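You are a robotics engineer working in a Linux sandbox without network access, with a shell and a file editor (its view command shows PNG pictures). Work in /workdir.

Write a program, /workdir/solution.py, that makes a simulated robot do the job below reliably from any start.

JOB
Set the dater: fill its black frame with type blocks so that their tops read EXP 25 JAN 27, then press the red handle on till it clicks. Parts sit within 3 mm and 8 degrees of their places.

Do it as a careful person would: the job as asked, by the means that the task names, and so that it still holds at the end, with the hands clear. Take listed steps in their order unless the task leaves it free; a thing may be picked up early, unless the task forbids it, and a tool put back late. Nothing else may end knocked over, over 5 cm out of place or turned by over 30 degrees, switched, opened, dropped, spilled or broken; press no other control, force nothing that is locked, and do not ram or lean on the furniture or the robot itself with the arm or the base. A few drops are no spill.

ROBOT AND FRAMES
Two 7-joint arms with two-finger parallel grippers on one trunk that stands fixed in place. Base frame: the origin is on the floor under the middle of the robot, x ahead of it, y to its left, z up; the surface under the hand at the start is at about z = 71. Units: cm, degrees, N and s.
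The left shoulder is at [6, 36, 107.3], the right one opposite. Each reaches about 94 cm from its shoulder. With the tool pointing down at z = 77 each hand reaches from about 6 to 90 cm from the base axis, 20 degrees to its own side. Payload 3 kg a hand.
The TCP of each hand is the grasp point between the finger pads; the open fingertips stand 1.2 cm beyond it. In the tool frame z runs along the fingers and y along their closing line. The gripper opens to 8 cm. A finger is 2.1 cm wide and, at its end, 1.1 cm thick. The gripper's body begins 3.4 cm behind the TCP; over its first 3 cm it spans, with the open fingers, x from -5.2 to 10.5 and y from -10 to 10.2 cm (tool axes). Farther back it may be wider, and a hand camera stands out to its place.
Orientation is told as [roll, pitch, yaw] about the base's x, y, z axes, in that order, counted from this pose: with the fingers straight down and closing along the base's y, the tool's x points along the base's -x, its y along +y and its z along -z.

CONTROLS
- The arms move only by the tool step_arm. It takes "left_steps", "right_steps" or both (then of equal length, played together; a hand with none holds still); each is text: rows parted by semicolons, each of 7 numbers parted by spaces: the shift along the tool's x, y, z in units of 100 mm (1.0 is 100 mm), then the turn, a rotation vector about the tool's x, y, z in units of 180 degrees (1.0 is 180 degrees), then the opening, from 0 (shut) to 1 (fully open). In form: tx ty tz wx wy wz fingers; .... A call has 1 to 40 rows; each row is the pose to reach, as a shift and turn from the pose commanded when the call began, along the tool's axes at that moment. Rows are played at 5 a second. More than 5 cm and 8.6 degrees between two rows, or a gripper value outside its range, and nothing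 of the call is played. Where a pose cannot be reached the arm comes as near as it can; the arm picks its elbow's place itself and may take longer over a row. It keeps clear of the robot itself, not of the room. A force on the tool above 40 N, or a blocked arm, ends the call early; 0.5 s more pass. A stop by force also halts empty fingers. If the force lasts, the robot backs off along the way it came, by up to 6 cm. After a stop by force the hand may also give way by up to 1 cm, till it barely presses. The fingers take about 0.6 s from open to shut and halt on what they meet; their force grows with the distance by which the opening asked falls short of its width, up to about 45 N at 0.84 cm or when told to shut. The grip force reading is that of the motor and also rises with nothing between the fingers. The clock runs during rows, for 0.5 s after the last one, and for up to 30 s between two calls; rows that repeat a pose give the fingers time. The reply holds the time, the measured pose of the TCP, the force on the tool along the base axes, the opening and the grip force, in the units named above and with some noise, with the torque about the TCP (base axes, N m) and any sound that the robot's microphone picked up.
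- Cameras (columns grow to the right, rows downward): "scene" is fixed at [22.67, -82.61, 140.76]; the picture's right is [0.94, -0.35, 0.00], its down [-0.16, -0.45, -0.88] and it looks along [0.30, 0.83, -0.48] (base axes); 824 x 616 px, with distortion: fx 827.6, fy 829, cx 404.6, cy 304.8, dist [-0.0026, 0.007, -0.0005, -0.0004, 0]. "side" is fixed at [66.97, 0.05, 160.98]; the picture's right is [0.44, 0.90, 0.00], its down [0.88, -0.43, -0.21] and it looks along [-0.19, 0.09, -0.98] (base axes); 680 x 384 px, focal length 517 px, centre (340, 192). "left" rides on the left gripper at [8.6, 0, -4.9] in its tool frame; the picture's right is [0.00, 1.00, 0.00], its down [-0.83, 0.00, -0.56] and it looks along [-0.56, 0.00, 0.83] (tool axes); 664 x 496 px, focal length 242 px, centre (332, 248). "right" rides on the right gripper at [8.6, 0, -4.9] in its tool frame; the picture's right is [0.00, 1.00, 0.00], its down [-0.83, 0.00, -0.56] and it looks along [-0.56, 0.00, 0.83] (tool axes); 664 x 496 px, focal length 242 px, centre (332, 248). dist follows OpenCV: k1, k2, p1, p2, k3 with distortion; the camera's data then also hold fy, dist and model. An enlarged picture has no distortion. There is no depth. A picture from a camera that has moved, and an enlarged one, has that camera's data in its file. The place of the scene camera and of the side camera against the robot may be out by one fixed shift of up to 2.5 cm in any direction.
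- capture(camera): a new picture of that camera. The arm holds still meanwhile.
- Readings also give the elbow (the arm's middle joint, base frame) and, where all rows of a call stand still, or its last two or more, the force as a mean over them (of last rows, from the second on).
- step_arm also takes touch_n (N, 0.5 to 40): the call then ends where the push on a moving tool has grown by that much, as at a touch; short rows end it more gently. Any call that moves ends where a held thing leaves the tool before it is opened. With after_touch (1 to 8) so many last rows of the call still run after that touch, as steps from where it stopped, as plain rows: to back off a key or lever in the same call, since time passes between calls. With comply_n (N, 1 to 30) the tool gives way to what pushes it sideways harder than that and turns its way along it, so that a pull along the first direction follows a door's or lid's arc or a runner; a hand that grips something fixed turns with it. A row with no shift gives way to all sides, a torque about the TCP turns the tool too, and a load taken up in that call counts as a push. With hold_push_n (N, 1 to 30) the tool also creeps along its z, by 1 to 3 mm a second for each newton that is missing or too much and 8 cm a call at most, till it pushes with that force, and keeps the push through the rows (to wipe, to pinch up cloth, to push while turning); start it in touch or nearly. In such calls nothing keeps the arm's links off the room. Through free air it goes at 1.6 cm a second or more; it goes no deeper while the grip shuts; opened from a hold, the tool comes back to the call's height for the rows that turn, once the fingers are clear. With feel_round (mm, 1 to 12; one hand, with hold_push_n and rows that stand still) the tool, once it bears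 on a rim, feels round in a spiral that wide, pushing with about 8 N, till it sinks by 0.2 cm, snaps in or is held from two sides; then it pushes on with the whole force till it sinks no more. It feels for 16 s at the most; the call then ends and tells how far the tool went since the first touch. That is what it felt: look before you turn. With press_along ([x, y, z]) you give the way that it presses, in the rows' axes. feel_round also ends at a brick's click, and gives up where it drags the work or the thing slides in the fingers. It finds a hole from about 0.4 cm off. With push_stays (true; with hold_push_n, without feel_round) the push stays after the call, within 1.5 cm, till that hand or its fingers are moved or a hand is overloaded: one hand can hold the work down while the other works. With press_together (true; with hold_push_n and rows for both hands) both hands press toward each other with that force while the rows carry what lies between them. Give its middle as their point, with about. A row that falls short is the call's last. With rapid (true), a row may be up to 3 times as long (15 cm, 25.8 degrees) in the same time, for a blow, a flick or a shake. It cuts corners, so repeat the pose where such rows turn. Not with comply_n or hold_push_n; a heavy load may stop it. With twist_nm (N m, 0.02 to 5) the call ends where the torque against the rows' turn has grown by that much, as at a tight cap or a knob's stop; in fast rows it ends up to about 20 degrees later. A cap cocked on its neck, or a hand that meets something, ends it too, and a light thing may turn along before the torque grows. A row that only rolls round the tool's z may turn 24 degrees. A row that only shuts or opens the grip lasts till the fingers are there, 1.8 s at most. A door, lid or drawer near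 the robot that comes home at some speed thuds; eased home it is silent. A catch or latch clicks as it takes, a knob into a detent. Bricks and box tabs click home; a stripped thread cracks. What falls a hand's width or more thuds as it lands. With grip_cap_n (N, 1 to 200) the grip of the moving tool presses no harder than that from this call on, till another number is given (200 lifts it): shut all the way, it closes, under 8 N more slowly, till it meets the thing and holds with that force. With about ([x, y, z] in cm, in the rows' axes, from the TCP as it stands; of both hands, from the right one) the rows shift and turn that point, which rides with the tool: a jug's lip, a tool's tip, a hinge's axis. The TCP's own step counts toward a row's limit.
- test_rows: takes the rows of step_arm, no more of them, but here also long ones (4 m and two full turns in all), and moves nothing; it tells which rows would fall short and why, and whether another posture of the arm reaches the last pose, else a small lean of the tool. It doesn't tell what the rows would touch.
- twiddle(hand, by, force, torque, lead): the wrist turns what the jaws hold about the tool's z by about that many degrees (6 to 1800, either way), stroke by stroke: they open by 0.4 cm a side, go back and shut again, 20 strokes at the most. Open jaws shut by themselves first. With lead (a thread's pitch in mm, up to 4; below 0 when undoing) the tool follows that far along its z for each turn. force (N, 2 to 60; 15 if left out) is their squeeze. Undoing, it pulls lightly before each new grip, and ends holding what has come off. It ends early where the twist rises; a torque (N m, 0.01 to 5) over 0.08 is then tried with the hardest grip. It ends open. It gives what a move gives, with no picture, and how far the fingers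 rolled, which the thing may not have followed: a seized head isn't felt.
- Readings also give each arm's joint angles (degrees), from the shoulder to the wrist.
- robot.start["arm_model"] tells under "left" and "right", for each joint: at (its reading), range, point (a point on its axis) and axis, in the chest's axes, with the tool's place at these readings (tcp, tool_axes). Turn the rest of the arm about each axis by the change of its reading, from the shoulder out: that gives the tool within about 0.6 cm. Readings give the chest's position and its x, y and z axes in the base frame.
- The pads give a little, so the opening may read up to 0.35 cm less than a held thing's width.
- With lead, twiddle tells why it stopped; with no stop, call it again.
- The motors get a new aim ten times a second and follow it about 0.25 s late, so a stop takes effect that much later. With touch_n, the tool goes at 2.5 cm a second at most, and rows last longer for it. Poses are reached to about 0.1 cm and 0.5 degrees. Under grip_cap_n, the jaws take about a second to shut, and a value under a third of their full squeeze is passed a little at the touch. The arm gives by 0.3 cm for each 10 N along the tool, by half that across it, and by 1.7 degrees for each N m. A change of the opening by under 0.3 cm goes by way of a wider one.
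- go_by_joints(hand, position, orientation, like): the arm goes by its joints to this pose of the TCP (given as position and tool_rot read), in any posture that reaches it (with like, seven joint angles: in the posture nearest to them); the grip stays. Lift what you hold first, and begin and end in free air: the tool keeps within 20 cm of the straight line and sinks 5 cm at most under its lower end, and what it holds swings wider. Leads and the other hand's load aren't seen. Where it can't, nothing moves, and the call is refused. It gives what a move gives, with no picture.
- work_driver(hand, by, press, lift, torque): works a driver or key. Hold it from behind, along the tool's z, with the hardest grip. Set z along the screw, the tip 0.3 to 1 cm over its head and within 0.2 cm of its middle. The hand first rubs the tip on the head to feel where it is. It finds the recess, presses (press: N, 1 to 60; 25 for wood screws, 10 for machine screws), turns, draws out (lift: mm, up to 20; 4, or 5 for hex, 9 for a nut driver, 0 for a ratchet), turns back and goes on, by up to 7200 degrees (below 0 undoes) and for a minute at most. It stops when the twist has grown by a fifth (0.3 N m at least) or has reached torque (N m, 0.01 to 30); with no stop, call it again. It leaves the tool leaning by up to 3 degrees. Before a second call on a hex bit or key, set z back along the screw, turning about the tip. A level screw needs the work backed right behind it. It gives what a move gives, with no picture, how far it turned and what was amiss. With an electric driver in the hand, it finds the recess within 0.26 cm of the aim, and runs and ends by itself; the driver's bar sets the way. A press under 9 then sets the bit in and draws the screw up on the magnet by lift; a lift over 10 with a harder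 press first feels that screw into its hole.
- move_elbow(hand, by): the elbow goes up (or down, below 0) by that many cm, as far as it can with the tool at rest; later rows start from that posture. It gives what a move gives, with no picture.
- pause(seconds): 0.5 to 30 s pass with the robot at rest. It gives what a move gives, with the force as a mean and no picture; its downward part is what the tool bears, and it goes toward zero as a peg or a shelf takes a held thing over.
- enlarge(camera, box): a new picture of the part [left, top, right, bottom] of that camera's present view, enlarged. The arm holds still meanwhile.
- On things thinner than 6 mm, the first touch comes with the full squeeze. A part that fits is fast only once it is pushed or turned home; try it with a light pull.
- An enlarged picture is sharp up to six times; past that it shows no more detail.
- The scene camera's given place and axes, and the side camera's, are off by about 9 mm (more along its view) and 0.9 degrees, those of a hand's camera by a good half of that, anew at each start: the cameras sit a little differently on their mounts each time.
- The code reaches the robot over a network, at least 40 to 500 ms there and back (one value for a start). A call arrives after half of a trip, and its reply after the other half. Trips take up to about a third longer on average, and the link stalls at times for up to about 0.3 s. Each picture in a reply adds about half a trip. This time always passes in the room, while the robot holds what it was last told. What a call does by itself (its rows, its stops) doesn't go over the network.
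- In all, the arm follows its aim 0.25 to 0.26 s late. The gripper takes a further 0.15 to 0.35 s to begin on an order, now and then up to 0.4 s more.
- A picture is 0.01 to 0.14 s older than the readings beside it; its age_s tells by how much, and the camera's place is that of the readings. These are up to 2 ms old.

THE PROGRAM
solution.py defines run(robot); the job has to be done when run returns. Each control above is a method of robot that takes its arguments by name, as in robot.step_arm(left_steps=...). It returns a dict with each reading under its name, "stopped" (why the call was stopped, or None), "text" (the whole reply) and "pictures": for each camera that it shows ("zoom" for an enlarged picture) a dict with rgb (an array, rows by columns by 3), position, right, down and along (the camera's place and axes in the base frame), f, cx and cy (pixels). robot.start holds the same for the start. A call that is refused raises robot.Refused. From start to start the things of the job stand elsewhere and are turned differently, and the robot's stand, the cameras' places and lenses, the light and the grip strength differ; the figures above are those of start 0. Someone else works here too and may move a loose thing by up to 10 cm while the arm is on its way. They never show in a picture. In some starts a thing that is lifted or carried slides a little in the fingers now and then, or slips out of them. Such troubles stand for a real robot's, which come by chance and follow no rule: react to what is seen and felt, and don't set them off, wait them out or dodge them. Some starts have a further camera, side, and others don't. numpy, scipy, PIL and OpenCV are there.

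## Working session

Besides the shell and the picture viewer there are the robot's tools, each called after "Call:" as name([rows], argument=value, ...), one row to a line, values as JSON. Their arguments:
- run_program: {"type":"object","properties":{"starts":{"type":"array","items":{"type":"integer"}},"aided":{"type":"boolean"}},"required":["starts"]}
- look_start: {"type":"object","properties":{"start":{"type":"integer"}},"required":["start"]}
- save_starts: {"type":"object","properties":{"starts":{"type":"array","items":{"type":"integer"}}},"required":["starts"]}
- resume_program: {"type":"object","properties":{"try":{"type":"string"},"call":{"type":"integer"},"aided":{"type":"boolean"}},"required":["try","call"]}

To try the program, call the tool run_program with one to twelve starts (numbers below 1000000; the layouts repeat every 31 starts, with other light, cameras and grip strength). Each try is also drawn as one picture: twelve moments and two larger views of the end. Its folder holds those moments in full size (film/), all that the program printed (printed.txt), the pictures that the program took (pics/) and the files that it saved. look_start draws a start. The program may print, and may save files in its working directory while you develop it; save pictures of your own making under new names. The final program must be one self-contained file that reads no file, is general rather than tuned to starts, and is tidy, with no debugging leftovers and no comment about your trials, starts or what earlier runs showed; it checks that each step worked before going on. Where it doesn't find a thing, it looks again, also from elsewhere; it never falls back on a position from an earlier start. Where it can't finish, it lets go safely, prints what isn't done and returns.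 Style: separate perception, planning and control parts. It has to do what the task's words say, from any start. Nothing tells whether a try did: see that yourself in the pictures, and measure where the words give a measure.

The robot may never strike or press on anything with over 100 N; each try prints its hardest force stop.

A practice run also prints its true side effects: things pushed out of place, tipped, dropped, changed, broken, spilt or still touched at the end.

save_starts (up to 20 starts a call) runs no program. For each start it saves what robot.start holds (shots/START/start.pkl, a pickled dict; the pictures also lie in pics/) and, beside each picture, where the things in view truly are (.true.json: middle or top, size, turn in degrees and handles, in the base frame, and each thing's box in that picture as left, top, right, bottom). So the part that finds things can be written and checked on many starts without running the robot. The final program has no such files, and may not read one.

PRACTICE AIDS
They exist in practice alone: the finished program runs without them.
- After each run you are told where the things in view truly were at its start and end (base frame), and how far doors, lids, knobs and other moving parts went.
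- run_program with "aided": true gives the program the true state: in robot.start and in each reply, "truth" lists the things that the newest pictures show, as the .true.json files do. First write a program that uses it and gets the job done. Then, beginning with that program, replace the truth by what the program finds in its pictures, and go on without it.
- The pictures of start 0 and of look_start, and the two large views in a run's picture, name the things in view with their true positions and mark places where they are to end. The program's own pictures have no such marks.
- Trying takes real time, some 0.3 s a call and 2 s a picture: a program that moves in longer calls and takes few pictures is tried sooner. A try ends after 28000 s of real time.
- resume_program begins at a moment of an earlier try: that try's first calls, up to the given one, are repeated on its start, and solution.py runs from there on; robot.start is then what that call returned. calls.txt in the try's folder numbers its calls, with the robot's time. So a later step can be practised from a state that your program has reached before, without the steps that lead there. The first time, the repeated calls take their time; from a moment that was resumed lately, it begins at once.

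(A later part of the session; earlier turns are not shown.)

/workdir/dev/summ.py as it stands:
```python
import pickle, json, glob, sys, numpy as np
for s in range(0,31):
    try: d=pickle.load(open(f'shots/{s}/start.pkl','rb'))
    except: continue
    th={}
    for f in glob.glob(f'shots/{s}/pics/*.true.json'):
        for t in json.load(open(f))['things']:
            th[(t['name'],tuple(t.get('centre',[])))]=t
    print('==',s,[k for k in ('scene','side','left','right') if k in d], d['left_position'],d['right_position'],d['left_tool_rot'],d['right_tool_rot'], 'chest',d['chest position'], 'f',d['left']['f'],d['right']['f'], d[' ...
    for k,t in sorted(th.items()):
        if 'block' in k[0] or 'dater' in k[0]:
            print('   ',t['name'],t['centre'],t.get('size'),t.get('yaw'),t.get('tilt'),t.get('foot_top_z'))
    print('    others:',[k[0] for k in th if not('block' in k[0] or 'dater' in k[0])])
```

```bash
cd /workdir; sed -i "s/if k in d\]/if k in d['pictures']]/; s/d\['left'\]/d['pictures']['left']/g; s/d\['right'\]/d['pictures']['right']/g" dev/summ.py; python3 dev/summ.py | cut -c1-260
```

```text
== 0 ['scene', 'side', 'left', 'right'] [50.47, 24.24, 100.14] [66.89, -19.46, 103.62] [0.0, 0.0, 0.0] [0.0, 0.0, 0.0] chest [0.0, 0.02, 107.29] f 242.5 242.5 (496, 664, 3)
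    dater frame [69.6, 21.6, 72.8] [14.5, 3.4, 1.5] -135.0 0 [72.0, 73.5]
    dater handle [74.9, 15.1, 73.8] [14.5, 3.4, 5.6] -151.0 0 [71.0, 76.6]
    exp type block [54.8, -1.1, 72.9] [2.8, 2.2, 3.0] -135.0 0 [71.4, 74.4]
    five type block [57.2, 15.6, 72.5] [1.4, 2.2, 3.0] -51.0 0 [71.0, 74.0]
    jan type block [74.8, 5.1, 72.5] [2.8, 2.2, 3.0] -69.0 0 [71.0, 74.0]
    jun type block [58.9, 3.1, 72.9] [2.8, 2.2, 3.0] -135.0 0 [71.4, 74.4]
    one type block [53.0, 5.7, 72.9] [1.4, 2.2, 3.0] -135.0 0 [71.4, 74.4]
    seven type block [79.4, 10.1, 72.5] [1.4, 2.2, 3.0] -134.0 0 [71.0, 74.0]
    three type block [51.1, -4.8, 72.9] [1.4, 2.2, 3.0] -135.0 0 [71.4, 74.4]
    two type block [61.8, -11.3, 72.5] [1.4, 2.2, 3.0] -4.0 0 [71.0, 74.0]
    two type block [62.5, -5.2, 72.5] [1.4, 2.2, 3.0] -114.0 0 [71.0, 74.0]
    others: ['kitchen scale tare button', 'kitchen scale', 'order card', 'ink pad', 'card offcut']
== 1 ['scene', 'side', 'left', 'right'] [49.11, 28.22, 100.08] [61.54, -22.23, 101.16] [0.0, 0.0, 0.0] [0.0, 0.0, 0.0] chest [0.0, -0.01, 107.31] f 242.5 242.5 (496, 664, 3)
    dater frame [73.2, 11.0, 72.8] [14.5, 3.4, 1.5] -135.0 0 [72.0, 73.5]
    dater handle [81.0, 6.7, 73.8] [14.5, 3.4, 5.6] -130.0 0 [71.0, 76.6]
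    exp type block [84.5, 18.8, 72.5] [2.8, 2.2, 3.0] 72.0 0 [71.0, 74.0]
    five type block [51.9, -2.1, 72.5] [1.4, 2.2, 3.0] 51.0 0 [71.0, 74.0]
    jan type block [73.8, -11.5, 72.5] [2.8, 2.2, 3.0] 60.0 0 [71.0, 74.0]
    jun type block [62.4, -7.6, 72.9] [2.8, 2.2, 3.0] -135.0 0 [71.4, 74.4]
    one type block [56.6, -4.9, 72.9] [1.4, 2.2, 3.0] -135.0 0 [71.4, 74.4]
    seven type block [67.5, 1.5, 72.5] [1.4, 2.2, 3.0] -163.0 0 [71.0, 74.0]
    three type block [54.6, -15.4, 72.9] [1.4, 2.2, 3.0] -135.0 0 [71.4, 74.4]
    two type block [62.1, -18.6, 72.5] [1.4, 2.2, 3.0] -62.0 0 [71.0, 74.0]
    two type block [64.7, 5.4, 72.5] [1.4, 2.2, 3.0] 74.0 0 [71.0, 74.0]
    others: ['kitchen scale tare button', 'kitchen scale', 'order card', 'black marker pen', 'marker cap']
== 2 ['scene', 'side', 'left', 'right'] [66.31, 22.01, 103.94] [61.44, -25.59, 102.52] [0.0, 0.0, 0.0] [0.0, 0.0, 0.0] chest [0.01, 0.0, 107.32] f 242.5 242.5 (496, 664, 3)
    dater frame [73.2, 11.0, 72.8] [14.5, 3.4, 1.5] -135.0 0 [72.0, 73.5]
    dater handle [75.6, -3.3, 73.8] [14.5, 3.4, 5.6] -139.0 0 [71.0, 76.6]
    exp type block [67.8, -13.0, 72.5] [2.8, 2.2, 3.0] -116.0 0 [71.0, 74.0]
    five type block [63.4, 5.9, 72.5] [1.4, 2.2, 3.0] 24.0 0 [71.0, 74.0]
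    jan type block [89.1, 7.2, 72.5] [2.8, 2.2, 3.0] 120.0 0 [71.0, 74.0]
    jun type block [62.4, -7.6, 72.9] [2.8, 2.2, 3.0] -135.0 0 [71.4, 74.4]
    one type block [56.6, -4.9, 72.9] [1.4, 2.2, 3.0] -135.0 0 [71.4, 74.4]
    seven type block [62.8, -15.1, 72.5] [1.4, 2.2, 3.0] -80.0 0 [71.0, 74.0]
    three type block [54.6, -15.4, 72.9] [1.4, 2.2, 3.0] -135.0 0 [71.4, 74.4]
    two type block [68.0, 1.6, 72.5] [1.4, 2.2, 3.0] -71.0 0 [71.0, 74.0]
    two type block [81.8, 5.2, 72.5] [1.4, 2.2, 3.0] 35.0 0 [71.0, 74.0]
    others: ['kitchen scale tare button', 'kitchen scale', 'order card', 'black marker pen']
== 3 ['scene', 'side', 'left', 'right'] [58.59, 21.19, 101.17] [47.75, -20.36, 98.82] [0.0, 0.0, 0.0] [0.0, 0.0, 0.0] chest [-0.0, 0.0, 107.31] f 242.5 242.5 (496, 664, 3)
    dater frame [69.6, 14.5, 72.8] [14.5, 3.4, 1.5] -135.0 0 [72.0, 73.5]
    dater handle [74.2, 7.3, 73.8] [14.5, 3.4, 5.6] 65.0 0 [71.0, 76.6]
    exp type block [56.2, -11.9, 72.5] [2.8, 2.2, 3.0] -29.0 0 [71.0, 74.0]
    five type block [77.1, -0.8, 72.5] [1.4, 2.2, 3.0] 16.0 0 [71.0, 74.0]
    jan type block [63.6, -11.6, 72.5] [2.8, 2.2, 3.0] -157.0 0 [71.0, 74.0]
    jun type block [58.9, -4.0, 72.9] [2.8, 2.2, 3.0] -135.0 0 [71.4, 74.4]
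    one type block [53.0, -1.4, 72.9] [1.4, 2.2, 3.0] -135.0 0 [71.4, 74.4]
    seven type block [64.1, -3.7, 72.5] [1.4, 2.2, 3.0] 113.0 0 [71.0, 74.0]
    three type block [51.1, -11.9, 72.9] [1.4, 2.2, 3.0] -135.0 0 [71.4, 74.4]
    two type block [45.8, -4.2, 72.5] [1.4, 2.2, 3.0] -61.0 0 [71.0, 74.0]
    two type block [67.0, -8.1, 72.5] [1.4, 2.2, 3.0] -2.0 0 [71.0, 74.0]
    others: ['kitchen scale tare button', 'kitchen scale', 'black marker pen', 'marker cap']
== 4 ['scene', 'side', 'left', 'right'] [60.22, 22.62, 99.54] [61.1, -19.65, 104.13] [0.0, 0.0, 0.0] [0.0, 0.0, 0.0] chest [-0.01, -0.01, 107.29] f 242.5 242.5 (496, 664, 3)
    dater frame [62.6, 14.5, 72.8] [14.5, 3.4, 1.5] -135.0 0 [72.0, 73.5]
    dater handle [66.8, 8.7, 73.8] [14.5, 3.4, 5.6] -133.0 0 [71.0, 76.6]
    exp type block [70.2, 4.4, 72.5] [2.8, 2.2, 3.0] 65.0 0 [71.0, 74.0]
    five type block [54.8, -10.2, 72.5] [1.4, 2.2, 3.0] -77.0 0 [71.0, 74.0]
    jan type block [51.2, -14.9, 72.5] [2.8, 2.2, 3.0] 158.0 0 [71.0, 74.0]
    jun type block [51.8, -4.0, 72.9] [2.8, 2.2, 3.0] -135.0 0 [71.4, 74.4]
    one type block [46.0, -1.4, 72.9] [1.4, 2.2, 3.0] -135.0 0 [71.4, 74.4]
    seven type block [63.9, -9.4, 72.5] [1.4, 2.2, 3.0] -135.0 0 [71.0, 74.0]
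    three type block [44.0, -11.9, 72.9] [1.4, 2.2, 3.0] -135.0 0 [71.4, 74.4]
    two type block [59.0, -5.6, 72.5] [1.4, 2.2, 3.0] -42.0 0 [71.0, 74.0]
    two type block [66.0, -2.4, 72.5] [1.4, 2.2, 3.0] 169.0 0 [71.0, 74.0]
    others: ['kitchen scale tare button', 'kitchen scale', 'order card', 'black marker pen', 'marker cap']
== 5 ['scene', 'side', 'left', 'right'] [60.31, 34.96, 96.65] [62.09, -10.07, 106.28] [0.0, 0.0, 0.0] [0.0, 0.0, 0.0] chest [-0.01, -0.01, 107.32] f 242.5 242.5 (496, 664, 3)
    dater frame [66.1, 25.1, 72.8] [14.5, 3.4, 1.5] -135.0 0 [72.0, 73.5]
    dater handle [81.4, 18.7, 73.8] [14.5, 3.4, 5.6] 52.0 0 [71.0, 76.6]
    exp type block [59.1, -5.1, 72.5] [2.8, 2.2, 3.0] 58.0 0 [71.0, 74.0]
    five type block [46.4, 6.1, 72.9] [1.4, 2.2, 3.0] -135.0 0 [71.4, 74.4]
    jan type block [54.0, 20.0, 72.5] [2.8, 2.2, 3.0] 160.0 0 [71.0, 74.0]
    jun type block [55.4, 6.6, 72.9] [2.8, 2.2, 3.0] -135.0 0 [71.4, 74.4]
    one type block [49.5, 9.2, 72.9] [1.4, 2.2, 3.0] -135.0 0 [71.4, 74.4]
    seven type block [70.8, 15.6, 72.5] [1.4, 2.2, 3.0] -117.0 0 [71.0, 74.0]
    three type block [47.5, -1.3, 72.9] [1.4, 2.2, 3.0] -135.0 0 [71.4, 74.4]
    two type block [56.7, 0.8, 72.5] [1.4, 2.2, 3.0] -44.0 0 [71.0, 74.0]
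    two type block [66.5, 9.7, 72.5] [1.4, 2.2, 3.0] -137.0 0 [71.0, 74.0]
    others: ['kitchen scale tare button', 'kitchen scale', 'order card', 'marker cap', 'black marker pen']
== 6 ['scene', 'side', 'left', 'right'] [43.7, 34.94, 102.5] [57.46, -16.05, 96.86] [0.0, 0.0, 0.0] [0.0, 0.0, 0.0] chest [-0.01, -0.01, 107.3] f 242.5 242.5 (496, 664, 3)
    dater frame [62.6, 21.6, 72.8] [14.5, 3.4, 1.5] -135.0 0 [72.0, 73.5]
    dater handle [74.9, 22.7, 73.8] [14.5, 3.4, 5.6] -138.0 0 [71.0, 76.6]
    exp type block [59.5, -4.8, 72.5] [2.8, 2.2, 3.0] 61.0 0 [71.0, 74.0]
    five type block [64.9, 5.2, 72.5] [1.4, 2.2, 3.0] -78.0 0 [71.0, 74.0]
    jan type block [51.0, -10.8, 72.5] [2.8, 2.2, 3.0] 139.0 0 [71.0, 74.0]
    jun type block [51.8, 3.0, 72.9] [2.8, 2.2, 3.0] -135.0 0 [71.4, 74.4]
    one type block [46.0, 5.7, 72.9] [1.4, 2.2, 3.0] -135.0 0 [71.4, 74.4]
    seven type block [59.2, 9.8, 72.5] [1.4, 2.2, 3.0] -66.0 0 [71.0, 74.0]
    three type block [44.0, -4.8, 72.9] [1.4, 2.2, 3.0] -135.0 0 [71.4, 74.4]
    two type block [52.6, 18.1, 72.5] [1.4, 2.2, 3.0] -9.0 0 [71.0, 74.0]
    two type block [71.6, 11.3, 72.5] [1.4, 2.2, 3.0] 32.0 0 [71.0, 74.0]
    others: ['kitchen scale tare button', 'kitchen scale', 'order card', 'black marker pen', 'card offcut']
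== 7 ['scene', 'side', 'left', 'right'] [46.02, 34.08, 105.66] [61.43, -12.86, 96.19] [0.0, 0.0, 0.0] [0.0, 0.0, 0.0] chest [0.01, 0.0, 107.31] f 242.5 242.5 (496, 664, 3)
    dater handle [71.2, 13.6, 73.8] [14.5, 3.4, 5.6] -136.0 0 [71.0, 76.6]
    exp type block [57.5, 0.3, 72.5] [2.8, 2.2, 3.0] 24.0 0 [71.0, 74.0]
    five type block [52.0, 16.5, 72.5] [1.4, 2.2, 3.0] -152.0 0 [71.0, 74.0]
    jan type block [59.1, -7.3, 72.5] [2.8, 2.2, 3.0] 155.0 0 [71.0, 74.0]
    jun type block [51.8, 3.0, 72.9] [2.8, 2.2, 3.0] -135.0 0 [71.4, 74.4]
    one type block [46.0, 5.7, 72.9] [1.4, 2.2, 3.0] -135.0 0 [71.4, 74.4]
    seven type block [61.0, 10.0, 72.5] [1.4, 2.2, 3.0] -92.0 0 [71.0, 74.0]
    three type block [44.0, -4.8, 72.9] [1.4, 2.2, 3.0] -135.0 0 [71.4, 74.4]
    two type block [37.9, 2.3, 72.5] [1.4, 2.2, 3.0] 107.0 0 [71.0, 74.0]
    two type block [50.1, -11.8, 72.5] [1.4, 2.2, 3.0] -69.0 0 [71.0, 74.0]
    others: ['kitchen scale tare button', 'kitchen scale', 'order card', 'black marker pen', 'card offcut', 'marker cap']
== 8 ['scene', 'side', 'left', 'right'] [59.72, 29.77, 98.51] [53.49, -14.43, 102.98] [0.0, 0.0, 0.0] [-0.1, -0.1, 0.0] chest [0.0, -0.01, 107.3] f 242.5 242.5 (496, 664, 3)
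    dater frame [69.6, 21.6, 72.8] [14.5, 3.4, 1.5] -135.0 0 [72.0, 73.5]
    dater handle [81.7, 22.2, 73.8] [14.5, 3.4, 5.6] -129.0 0 [71.0, 76.6]
    exp type block [74.0, 6.3, 72.5] [2.8, 2.2, 3.0] 146.0 0 [71.0, 74.0]
    five type block [47.1, 5.2, 72.5] [1.4, 2.2, 3.0] 47.0 0 [71.0, 74.0]
    jan type block [54.9, -8.3, 72.5] [2.8, 2.2, 3.0] -69.0 0 [71.0, 74.0]
    jun type block [58.9, 3.1, 72.9] [2.8, 2.2, 3.0] -135.0 0 [71.4, 74.4]
    one type block [53.0, 5.7, 72.9] [1.4, 2.2, 3.0] -135.0 0 [71.4, 74.4]
    seven type block [66.4, 3.4, 72.5] [1.4, 2.2, 3.0] -130.0 0 [71.0, 74.0]
    three type block [51.1, -4.8, 72.9] [1.4, 2.2, 3.0] -135.0 0 [71.4, 74.4]
    two type block [72.8, 0.2, 72.5] [1.4, 2.2, 3.0] -130.0 0 [71.0, 74.0]
    two type block [84.3, 14.1, 72.5] [1.4, 2.2, 3.0] 6.0 0 [71.0, 74.0]
    others: ['kitchen scale tare button', 'kitchen scale', 'black marker pen', 'marker cap', 'order card']
== 9 ['scene', 'side', 'left', 'right'] [57.91, 26.44, 96.36] [54.13, -23.05, 99.03] [0.0, 0.0, 0.0] [0.0, 0.0, 0.0] chest [-0.01, -0.03, 107.29] f 242.5 242.5 (496, 664, 3)
    dater frame [62.6, 14.5, 72.8] [14.5, 3.4, 1.5] -135.0 0 [72.0, 73.5]
    dater handle [69.0, 3.0, 73.8] [14.5, 3.4, 5.6] 73.0 0 [71.0, 76.6]
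    exp type block [50.9, -16.0, 72.5] [2.8, 2.2, 3.0] -69.0 0 [71.0, 74.0]
    five type block [35.9, -4.6, 72.5] [1.4, 2.2, 3.0] 114.0 0 [71.0, 74.0]
    jan type block [53.5, -8.4, 72.5] [2.8, 2.2, 3.0] 82.0 0 [71.0, 74.0]
    jun type block [51.8, -4.0, 72.9] [2.8, 2.2, 3.0] -135.0 0 [71.4, 74.4]
    one type block [46.0, -1.4, 72.9] [1.4, 2.2, 3.0] -135.0 0 [71.4, 74.4]
    seven type block [58.1, -14.3, 72.5] [1.4, 2.2, 3.0] -149.0 0 [71.0, 74.0]
    three type block [44.0, -11.9, 72.9] [1.4, 2.2, 3.0] -135.0 0 [71.4, 74.4]
    two type block [43.7, 1.4, 72.5] [1.4, 2.2, 3.0] 154.0 0 [71.0, 74.0]
    two type block [56.7, -3.8, 72.6] [1.4, 2.2, 3.0] -149.0 12 [70.9, 74.4]
    others: ['kitchen scale tare button', 'kitchen scale', 'order card', 'black marker pen', 'marker cap']
== 10 ['scene', 'side', 'left', 'right'] [45.26, 25.55, 98.68] [52.93, -25.23, 105.65] [0.0, 0.0, 0.0] [0.0, 0.0, 0.0] chest [-0.0, -0.01, 107.3] f 242.5 242.5 (496, 664, 3)
    dater frame [76.7, 14.5, 72.8] [14.5, 3.4, 1.5] -135.0 0 [72.0, 73.5]
    dater handle [88.4, 9.5, 73.8] [14.5, 3.4, 5.6] -100.0 0 [71.0, 76.6]
    exp type block [76.9, 2.1, 72.5] [2.8, 2.2, 3.0] -53.0 0 [71.0, 74.0]
    five type block [79.2, -4.4, 72.5] [1.4, 2.2, 3.0] -92.0 0 [71.0, 74.0]
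    jan type block [72.1, 16.8, 72.5] [2.8, 2.2, 3.0] -121.0 0 [71.0, 74.0]
    jun type block [66.0, -4.0, 72.9] [2.8, 2.2, 3.0] -135.0 0 [71.4, 74.4]
    one type block [60.1, -1.4, 72.9] [1.4, 2.2, 3.0] -135.0 0 [71.4, 74.4]
    seven type block [68.4, 9.2, 72.5] [1.4, 2.2, 3.0] 31.0 0 [71.0, 74.0]
    three type block [58.1, -11.9, 72.9] [1.4, 2.2, 3.0] -135.0 0 [71.4, 74.4]
    two type block [71.7, -15.9, 72.5] [1.4, 2.2, 3.0] 170.0 0 [71.0, 74.0]
    two type block [78.0, -9.1, 72.5] [1.4, 2.2, 3.0] -119.0 0 [71.0, 74.0]
    others: ['kitchen scale tare button', 'kitchen scale']
== 11 ['scene', 'side', 'left', 'right'] [55.56, 20.79, 100.41] [58.65, -36.54, 96.96] [0.0, 0.0, 0.0] [0.0, 0.0, 0.0] chest [-0.0, 0.0, 107.29] f 242.5 242.5 (496, 664, 3)
    dater frame [73.2, 3.9, 72.8] [14.5, 3.4, 1.5] -135.0 0 [72.0, 73.5]
    dater handle [81.9, -3.8, 73.8] [14.5, 3.4, 5.6] 63.0 0 [71.0, 76.6]
    exp type block [72.7, -11.5, 72.5] [2.8, 2.2, 3.0] 112.0 0 [71.0, 74.0]
    five type block [75.9, -15.5, 72.5] [1.4, 2.2, 3.0] -164.0 0 [71.0, 74.0]
    jan type block [62.4, -22.5, 72.5] [2.8, 2.2, 3.0] -100.0 0 [71.0, 74.0]
    jun type block [62.4, -14.6, 72.9] [2.8, 2.2, 3.0] -135.0 0 [71.4, 74.4]
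    one type block [56.6, -12.0, 72.9] [1.4, 2.2, 3.0] -135.0 0 [71.4, 74.4]
    seven type block [66.7, -27.3, 72.5] [1.4, 2.2, 3.0] 128.0 0 [71.0, 74.0]
    three type block [54.6, -22.5, 72.9] [1.4, 2.2, 3.0] -135.0 0 [71.4, 74.4]
    two type block [61.9, 0.2, 72.5] [1.4, 2.2, 3.0] 8.0 0 [71.0, 74.0]
    two type block [70.4, -4.9, 72.5] [1.4, 2.2, 3.0] 111.0 0 [71.0, 74.0]
    others: ['kitchen scale tare button', 'kitchen scale', 'order card', 'black marker pen', 'ink pad']
== 12 ['scene', 'side', 'left', 'right'] [56.96, 21.83, 98.1] [55.52, -33.63, 104.43] [0.0, 0.0, 0.0] [0.0, 0.0, 0.0] chest [-0.02, -0.01, 107.3] f 242.5 242.5 (496, 664, 3)
    dater frame [73.2, 11.0, 72.8] [14.5, 3.4, 1.5] -135.0 0 [72.0, 73.5]
    dater handle [69.0, -15.0, 73.8] [14.5, 3.4, 5.6] -162.0 0 [71.0, 76.6]
    exp type block [58.3, -11.7, 72.9] [2.8, 2.2, 3.0] -135.0 0 [71.4, 74.4]
    five type block [59.7, 4.9, 72.5] [1.4, 2.2, 3.0] 139.0 0 [71.0, 74.0]
    jan type block [79.6, 4.7, 72.5] [2.8, 2.2, 3.0] 120.0 0 [71.0, 74.0]
    jun type block [62.4, -7.6, 72.9] [2.8, 2.2, 3.0] -135.0 0 [71.4, 74.4]
    one type block [56.6, -4.9, 72.9] [1.4, 2.2, 3.0] -135.0 0 [71.4, 74.4]
    seven type block [67.0, 2.4, 72.5] [1.4, 2.2, 3.0] 139.0 0 [71.0, 74.0]
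    three type block [54.6, -15.4, 72.9] [1.4, 2.2, 3.0] -135.0 0 [71.4, 74.4]
    two type block [62.6, -24.2, 72.5] [1.4, 2.2, 3.0] -19.0 0 [71.0, 74.0]
    two type block [84.4, -0.6, 72.5] [1.4, 2.2, 3.0] -105.0 0 [71.0, 74.0]
    others: ['kitchen scale tare button', 'kitchen scale']
== 13 ['scene', 'side', 'left', 'right'] [47.77, 25.32, 105.32] [54.88, -17.91, 96.03] [0.0, 0.0, 0.0] [0.0, 0.0, 0.0] chest [-0.02, -0.01, 107.28] f 242.5 242.5 (496, 664, 3)
    dater frame [66.1, 11.0, 72.8] [14.5, 3.4, 1.5] -135.0 0 [72.0, 73.5]
    dater handle [77.6, 4.4, 73.8] [14.5, 3.4, 5.6] -160.0 0 [71.0, 76.6]
    exp type block [65.7, -11.1, 72.5] [2.8, 2.2, 3.0] 116.0 0 [71.0, 74.0]
    five type block [63.3, 1.3, 72.5] [1.4, 2.2, 3.0] -102.0 0 [71.0, 74.0]
    jan type block [55.4, -19.9, 72.5] [2.8, 2.2, 3.0] 110.0 0 [71.0, 74.0]
    jun type block [55.4, -7.6, 72.9] [2.8, 2.2, 3.0] -135.0 0 [71.4, 74.4]
    one type block [49.5, -4.9, 72.9] [1.4, 2.2, 3.0] -135.0 0 [71.4, 74.4]
    seven type block [66.0, -2.0, 72.5] [1.4, 2.2, 3.0] -143.0 0 [71.0, 74.0]
    three type block [47.5, -15.4, 72.9] [1.4, 2.2, 3.0] -135.0 0 [71.4, 74.4]
    two type block [62.4, -18.1, 72.5] [1.4, 2.2, 3.0] 23.0 0 [71.0, 74.0]
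    two type block [71.2, -6.4, 72.5] [1.4, 2.2, 3.0] 64.0 0 [71.0, 74.0]
    others: ['kitchen scale tare button', 'kitchen scale', 'black marker pen', 'order card', 'marker cap']
== 14 ['scene', 'side', 'left', 'right'] [45.17, 28.48, 98.73] [59.0, -13.39, 101.83] [0.0, 0.0, 0.0] [0.0, 0.0, 0.0] chest [-0.02, 0.01, 107.3] f 242.5 242.5 (496, 664, 3)
    dater frame [62.6, 21.6, 72.8] [14.5, 3.4, 1.5] -135.0 0 [72.0, 73.5]
    dater handle [68.7, 18.4, 73.8] [14.5, 3.4, 5.6] -137.0 0 [71.0, 76.6]
    exp type block [68.2, 6.6, 72.5] [2.8, 2.2, 3.0] 178.0 0 [71.0, 74.0]
    five type block [48.5, -7.6, 72.5] [1.4, 2.2, 3.0] 124.0 0 [71.0, 74.0]
    jan type block [54.5, 15.4, 72.5] [2.8, 2.2, 3.0] 135.0 0 [71.0, 74.0]
    jun type block [51.8, 3.1, 72.9] [2.8, 2.2, 3.0] -135.0 0 [71.4, 74.4]
    one type block [46.0, 5.7, 72.9] [1.4, 2.2, 3.0] -135.0 0 [71.4, 74.4]
    seven type block [62.3, 2.8, 72.5] [1.4, 2.2, 3.0] 23.0 0 [71.0, 74.0]
    three type block [44.0, -4.8, 72.9] [1.4, 2.2, 3.0] -135.0 0 [71.4, 74.4]
    two type block [53.9, -4.9, 72.5] [1.4, 2.2, 3.0] -83.0 0 [71.0, 74.0]
    two type block [59.1, -0.6, 72.5] [1.4, 2.2, 3.0] -60.0 0 [71.0, 74.0]
    others: ['kitchen scale tare button', 'kitchen scale', 'order card', 'black marker pen', 'card offcut']
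== 15 ['scene', 'side', 'left', 'right'] [47.75, 28.9, 99.76] [66.54, -20.05, 99.23] [0.0, 0.0, 0.0] [0.0, 0.0, 0.0] chest [-0.02, -0.01, 107.3] f 242.5 242.5 (496, 664, 3)
    dater frame [62.6, 21.6, 72.8] [14.5, 3.4, 1.5] -135.0 0 [72.0, 73.5]
    dater handle [70.4, 14.3, 73.8] [14.5, 3.4, 5.6] -80.0 0 [71.0, 76.6]
    exp type block [55.4, -10.6, 72.5] [2.8, 2.2, 3.0] -124.0 0 [71.0, 74.0]
    five type block [50.9, -9.7, 72.5] [1.4, 2.2, 3.0] 122.0 0 [71.0, 74.0]
    jan type block [75.3, 22.9, 72.5] [2.8, 2.2, 3.0] -78.0 0 [71.0, 74.0]
    one type block [46.0, 5.7, 72.9] [1.4, 2.2, 3.0] -135.0 0 [71.4, 74.4]
    seven type block [56.0, -0.3, 72.5] [1.4, 2.2, 3.0] 122.0 0 [71.0, 74.0]
    two type block [40.6, 6.5, 72.5] [1.4, 2.2, 3.0] -110.0 0 [71.0, 74.0]
    two type block [51.6, 16.7, 72.5] [1.4, 2.2, 3.0] -40.0 0 [71.0, 74.0]
    others: ['kitchen scale', 'kitchen scale tare button', 'order card', 'rubber stamp', 'card offcut', 'ink pad', 'black marker pen']
== 16 ['scene', 'side', 'left', 'right'] [45.71, 34.83, 97.98] [60.23, -5.32, 98.18] [0.0, 0.0, 0.0] [0.0, 0.0, 0.0] chest [-0.01, 0.0, 107.3] f 242.5 242.5 (496, 664, 3)
    dater frame [66.1, 25.1, 72.8] [14.5, 3.4, 1.5] -135.0 0 [72.0, 73.5]
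    dater handle [77.3, 25.2, 73.8] [14.5, 3.4, 5.6] -127.0 0 [71.0, 76.6]
    exp type block [58.7, -4.2, 72.5] [2.8, 2.2, 3.0] -38.0 0 [71.0, 74.0]
    five type block [61.7, 26.8, 72.5] [1.4, 2.2, 3.0] -131.0 0 [71.0, 74.0]
    jan type block [66.8, 5.6, 72.5] [2.8, 2.2, 3.0] -50.0 0 [71.0, 74.0]
    jun type block [55.4, 6.6, 72.9] [2.8, 2.2, 3.0] -135.0 0 [71.4, 74.4]
    one type block [49.5, 9.2, 72.9] [1.4, 2.2, 3.0] -135.0 0 [71.4, 74.4]
    seven type block [54.4, -8.0, 72.5] [1.4, 2.2, 3.0] -3.0 0 [71.0, 74.0]
    three type block [47.5, -1.3, 72.9] [1.4, 2.2, 3.0] -135.0 0 [71.4, 74.4]
    two type block [39.6, 6.7, 72.5] [1.4, 2.2, 3.0] 33.0 0 [71.0, 74.0]
    two type block [68.5, 11.9, 72.5] [1.4, 2.2, 3.0] 99.0 0 [71.0, 74.0]
    others: ['kitchen scale tare button', 'kitchen scale', 'order card', 'black marker pen', 'marker cap']
== 17 ['scene', 'side', 'left', 'right'] [58.85, 30.08, 102.37] [58.11, -16.97, 101.85] [0.0, 0.0, 0.0] [0.0, 0.0, 0.0] chest [0.0, -0.0, 107.32] f 242.5 242.5 (496, 664, 3)
    dater frame [59.0, 18.0, 72.8] [14.5, 3.4, 1.5] -135.0 0 [72.0, 73.5]
    dater handle [74.0, 23.7, 73.8] [14.5, 3.4, 5.6] -137.0 0 [71.0, 76.6]
    exp type block [46.9, -11.5, 72.5] [2.8, 2.2, 3.0] 24.0 0 [71.0, 74.0]
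    five type block [59.8, 3.5, 72.5] [1.4, 2.2, 3.0] 157.0 0 [71.0, 74.0]
    jan type block [35.3, 2.2, 72.5] [2.8, 2.2, 3.0] 54.0 0 [71.0, 74.0]
    jun type block [48.3, -0.5, 72.9] [2.8, 2.2, 3.0] -135.0 0 [71.4, 74.4]
    one type block [42.4, 2.1, 72.9] [1.4, 2.2, 3.0] -135.0 0 [71.4, 74.4]
    seven type block [64.7, 1.7, 72.5] [1.4, 2.2, 3.0] 100.0 0 [71.0, 74.0]
    three type block [40.4, -8.3, 72.9] [1.4, 2.2, 3.0] -135.0 0 [71.4, 74.4]
    two type block [52.0, -5.0, 72.5] [1.4, 2.2, 3.0] -32.0 0 [71.0, 74.0]
    two type block [64.1, 6.1, 72.5] [1.4, 2.2, 3.0] 133.0 0 [71.0, 74.0]
    others: ['kitchen scale tare button', 'kitchen scale', 'order card', 'black marker pen', 'card offcut']
== 18 ['scene', 'side', 'left', 'right'] [46.59, 29.9, 101.06] [59.75, -13.06, 96.14] [0.0, 0.0, 0.0] [0.0, 0.0, 0.0] chest [0.01, -0.02, 107.29] f 242.5 242.5 (496, 664, 3)
    dater frame [62.6, 14.5, 72.8] [14.5, 3.4, 1.5] -135.0 0 [72.0, 73.5]
    dater handle [77.3, 16.6, 73.8] [14.5, 3.4, 5.6] 74.0 0 [71.0, 76.6]
    exp type block [64.0, -0.1, 72.5] [2.8, 2.2, 3.0] 105.0 0 [71.0, 74.0]
    five type block [64.7, 9.7, 72.5] [1.4, 2.2, 3.0] -1.0 0 [71.0, 74.0]
    jan type block [56.8, 16.3, 72.5] [2.8, 2.2, 3.0] -122.0 0 [71.0, 74.0]
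    jun type block [51.8, -4.0, 72.9] [2.8, 2.2, 3.0] -135.0 0 [71.4, 74.4]
    one type block [46.0, -1.4, 72.9] [1.4, 2.2, 3.0] -135.0 0 [71.4, 74.4]
    seven type block [50.9, -12.7, 72.5] [1.4, 2.2, 3.0] 44.0 0 [71.0, 74.0]
    three type block [44.0, -11.9, 72.9] [1.4, 2.2, 3.0] -135.0 0 [71.4, 74.4]
    two type block [37.4, -3.2, 72.5] [1.4, 2.2, 3.0] -91.0 0 [71.0, 74.0]
    two type block [71.5, 6.5, 72.5] [1.4, 2.2, 3.0] -165.0 0 [71.0, 74.0]
    others: ['kitchen scale tare button', 'kitchen scale', 'black marker pen', 'order card', 'marker cap']
== 19 ['scene', 'side', 'left', 'right'] [53.38, 31.45, 95.97] [55.85, -14.96, 100.72] [0.0, 0.0, 0.0] [0.0, 0.0, 0.0] chest [-0.01, -0.01, 107.31] f 242.5 242.5 (496, 664, 3)
    dater frame [69.6, 21.6, 72.8] [14.5, 3.4, 1.5] -135.0 0 [72.0, 73.5]
    dater handle [77.7, 11.9, 73.8] [14.5, 3.4, 5.6] -101.0 0 [71.0, 76.6]
    exp type block [60.7, -10.9, 72.5] [2.8, 2.2, 3.0] 25.0 0 [71.0, 74.0]
    five type block [62.5, -1.9, 72.5] [1.4, 2.2, 3.0] 115.0 0 [71.0, 74.0]
    jan type block [61.7, 20.4, 72.5] [2.8, 2.2, 3.0] 154.0 0 [71.0, 74.0]
    jun type block [58.9, 3.1, 72.9] [2.8, 2.2, 3.0] -135.0 0 [71.4, 74.4]
    one type block [53.0, 5.7, 72.9] [1.4, 2.2, 3.0] -135.0 0 [71.4, 74.4]
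    seven type block [56.2, 15.9, 72.5] [1.4, 2.2, 3.0] -75.0 0 [71.0, 74.0]
    three type block [51.1, -4.8, 72.9] [1.4, 2.2, 3.0] -135.0 0 [71.4, 74.4]
    two type block [70.3, 16.5, 72.5] [1.4, 2.2, 3.0] 157.0 0 [71.0, 74.0]
    two type block [71.2, 1.5, 72.5] [1.4, 2.2, 3.0] -136.0 0 [71.0, 74.0]
    others: ['kitchen scale tare button', 'kitchen scale', 'order card', 'black marker pen']
== 20 ['scene', 'side', 'left', 'right'] [55.64, 36.26, 98.02] [54.2, -14.66, 101.73] [0.0, 0.0, 0.0] [0.0, 0.0, 0.0] chest [-0.01, -0.01, 107.28] f 242.5 242.5 (496, 664, 3)
    dater frame [66.1, 18.0, 72.8] [14.5, 3.4, 1.5] -135.0 0 [72.0, 73.5]
    dater handle [74.6, 8.9, 73.8] [14.5, 3.4, 5.6] 32.0 0 [71.0, 76.6]
    exp type block [56.7, 12.2, 72.5] [2.8, 2.2, 3.0] 132.0 0 [71.0, 74.0]
    five type block [64.9, 8.6, 72.5] [1.4, 2.2, 3.0] 155.0 0 [71.0, 74.0]
    jan type block [61.9, 0.9, 72.7] [2.8, 2.2, 3.0] -8.0 8 [70.9, 74.4]
    jun type block [55.4, -0.5, 72.9] [2.8, 2.2, 3.0] -135.0 0 [71.4, 74.4]
    one type block [49.5, 2.1, 72.9] [1.4, 2.2, 3.0] -135.0 0 [71.4, 74.4]
    seven type block [55.1, -10.1, 72.5] [1.4, 2.2, 3.0] -79.0 0 [71.0, 74.0]
    three type block [47.5, -8.3, 72.9] [1.4, 2.2, 3.0] -135.0 0 [71.4, 74.4]
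    two type block [65.3, -7.5, 72.5] [1.4, 2.2, 3.0] 100.0 0 [71.0, 74.0]
    two type block [67.7, 0.4, 72.5] [1.4, 2.2, 3.0] -13.0 0 [71.0, 74.0]
    others: ['kitchen scale tare button', 'kitchen scale', 'order card', 'black marker pen', 'marker cap']
== 21 ['scene', 'side', 'left', 'right'] [53.66, 39.17, 101.47] [62.31, -20.99, 99.17] [0.0, 0.0, 0.0] [0.0, 0.0, 0.0] chest [-0.0, 0.0, 107.3] f 242.5 242.5 (496, 664, 3)
    dater frame [73.2, 25.1, 72.8] [14.5, 3.4, 1.5] -135.0 0 [72.0, 73.5]
    dater handle [71.8, 2.2, 73.8] [14.5, 3.4, 5.6] -140.0 0 [71.0, 76.6]
    exp type block [82.8, 14.1, 72.5] [2.8, 2.2, 3.0] 64.0 0 [71.0, 74.0]
    five type block [75.8, 17.5, 72.5] [1.4, 2.2, 3.0] -72.0 0 [71.0, 74.0]
    jan type block [59.5, -2.0, 72.5] [2.8, 2.2, 3.0] 76.0 0 [71.0, 74.0]
    jun type block [62.4, 6.6, 72.9] [2.8, 2.2, 3.0] -135.0 0 [71.4, 74.4]
    one type block [56.6, 9.2, 72.9] [1.4, 2.2, 3.0] -135.0 0 [71.4, 74.4]
    seven type block [50.8, 8.4, 72.5] [1.4, 2.2, 3.0] 41.0 0 [71.0, 74.0]
    three type block [54.6, -1.3, 72.9] [1.4, 2.2, 3.0] -135.0 0 [71.4, 74.4]
    two type block [50.3, 3.0, 72.9] [1.4, 2.2, 3.0] -135.0 0 [71.4, 74.4]
    two type block [80.0, 23.0, 72.5] [1.4, 2.2, 3.0] -100.0 0 [71.0, 74.0]
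    others: ['kitchen scale tare button', 'kitchen scale', 'ink pad', 'order card', 'rubber stamp']
== 22 ['scene', 'side', 'left', 'right'] [56.87, 29.51, 100.63] [53.94, -13.29, 101.94] [0.0, 0.0, 0.0] [0.0, 0.0, 0.0] chest [-0.01, -0.01, 107.3] f 242.5 242.5 (496, 664, 3)
    dater frame [73.2, 18.0, 72.8] [14.5, 3.4, 1.5] -135.0 0 [72.0, 73.5]
    dater handle [86.4, 17.7, 73.8] [14.5, 3.4, 5.6] -142.0 0 [71.0, 76.6]
    exp type block [58.3, -4.6, 72.9] [2.8, 2.2, 3.0] -135.0 0 [71.4, 74.4]
    five type block [66.9, -9.9, 72.5] [1.4, 2.2, 3.0] 147.0 0 [71.0, 74.0]
    jan type block [74.5, -3.0, 72.5] [2.8, 2.2, 3.0] 11.0 0 [71.0, 74.0]
    jun type block [62.4, -0.5, 72.9] [2.8, 2.2, 3.0] -135.0 0 [71.4, 74.4]
    one type block [56.6, 2.1, 72.9] [1.4, 2.2, 3.0] -135.0 0 [71.4, 74.4]
    seven type block [57.7, 8.4, 72.5] [1.4, 2.2, 3.0] 56.0 0 [71.0, 74.0]
    three type block [54.6, -8.3, 72.9] [1.4, 2.2, 3.0] -135.0 0 [71.4, 74.4]
    two type block [72.5, 7.5, 72.5] [1.4, 2.2, 3.0] 29.0 0 [71.0, 74.0]
    two type block [76.1, 11.8, 72.5] [1.4, 2.2, 3.0] 105.0 0 [71.0, 74.0]
    others: ['kitchen scale tare button', 'kitchen scale']
== 23 ['scene', 'side', 'left', 'right'] [57.7, 35.13, 102.93] [51.61, -19.23, 97.3] [0.0, 0.0, 0.0] [0.0, 0.0, 0.0] chest [0.01, 0.02, 107.3] f 242.5 242.5 (496, 664, 3)
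    dater frame [69.6, 14.5, 72.8] [14.5, 3.4, 1.5] -135.0 0 [72.0, 73.5]
    dater handle [77.7, 6.7, 73.8] [14.5, 3.4, 5.6] -150.0 0 [71.0, 76.6]
    exp type block [58.9, 10.3, 72.5] [2.8, 2.2, 3.0] 170.0 0 [71.0, 74.0]
    five type block [51.0, 2.7, 72.5] [1.4, 2.2, 3.0] -105.0 0 [71.0, 74.0]
    jan type block [64.2, 16.0, 72.5] [2.8, 2.2, 3.0] 21.0 0 [71.0, 74.0]
    jun type block [58.9, -4.0, 72.9] [2.8, 2.2, 3.0] -135.0 0 [71.4, 74.4]
    one type block [53.0, -1.4, 72.9] [1.4, 2.2, 3.0] -135.0 0 [71.4, 74.4]
    seven type block [60.6, -11.1, 72.5] [1.4, 2.2, 3.0] 161.0 0 [71.0, 74.0]
    three type block [51.1, -11.9, 72.9] [1.4, 2.2, 3.0] -135.0 0 [71.4, 74.4]
    two type block [47.9, -1.1, 72.5] [1.4, 2.2, 3.0] -132.0 0 [71.0, 74.0]
    two type block [68.1, -10.8, 72.5] [1.4, 2.2, 3.0] -69.0 0 [71.0, 74.0]
    others: ['kitchen scale tare button', 'kitchen scale', 'order card', 'black marker pen']
```

```bash
cd /workdir; cat > dev/mont.py <<'E'
import pickle, cv2, numpy as np, sys
cam=sys.argv[1]; ss=[int(a) for a in sys.argv[3:]]
ims=[]
for s in ss:
    d=pickle.load(open(f'shots/{s}/start.pkl','rb'))
    im=d['pictures'][cam]['rgb'][:,:,::-1].copy()
    im=cv2.resize(im,(660,int(660*im.shape[0]/im.shape[1])))
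    cv2.putText(im,str(s),(5,25),0,0.9,(0,255,255),2)
    ims.append(im)
h=max(i.shape[0] for i in ims)
ims=[cv2.copyMakeBorder(i,0,h-i.shape[0],0,0,0) for i in ims]
rows=[np.hstack(ims[i:i+3]) for i in range(0,len(ims),3)]
cv2.imwrite(sys.argv[2],np.vstack(rows))
E
python3 dev/mont.py side dev/m_side.png 0 1 2 3 4 5 6 7 8 9 10 11; python3 dev/mont.py scene dev/m_scene.png 1 2 3 4 5 6 7 8 9; python3 -m pip list 2>/dev/null; python3 -c "
import pkgutil; print([m.name for m in pkgutil.iter_modules() if 'site-packages' in str(m.module_finder) or 'dist-packages' in str(m.module_finder)])"; fc-list | head -20; which gcc g++
```

```text
['OpenGL', 'PIL', 'absl', 'etils', 'fsspec', 'glfw', 'importlib_resources', 'mujoco', 'numpy', 'scipy', 'typing_extensions', 'zipp']bash: fc-list: command not found
which: no gcc in (/usr/local/sbin:/usr/local/bin:/usr/sbin:/usr/bin:/sbin:/bin)
which: no g++ in (/usr/local/sbin:/usr/local/bin:/usr/sbin:/usr/bin:/sbin:/bin)
```

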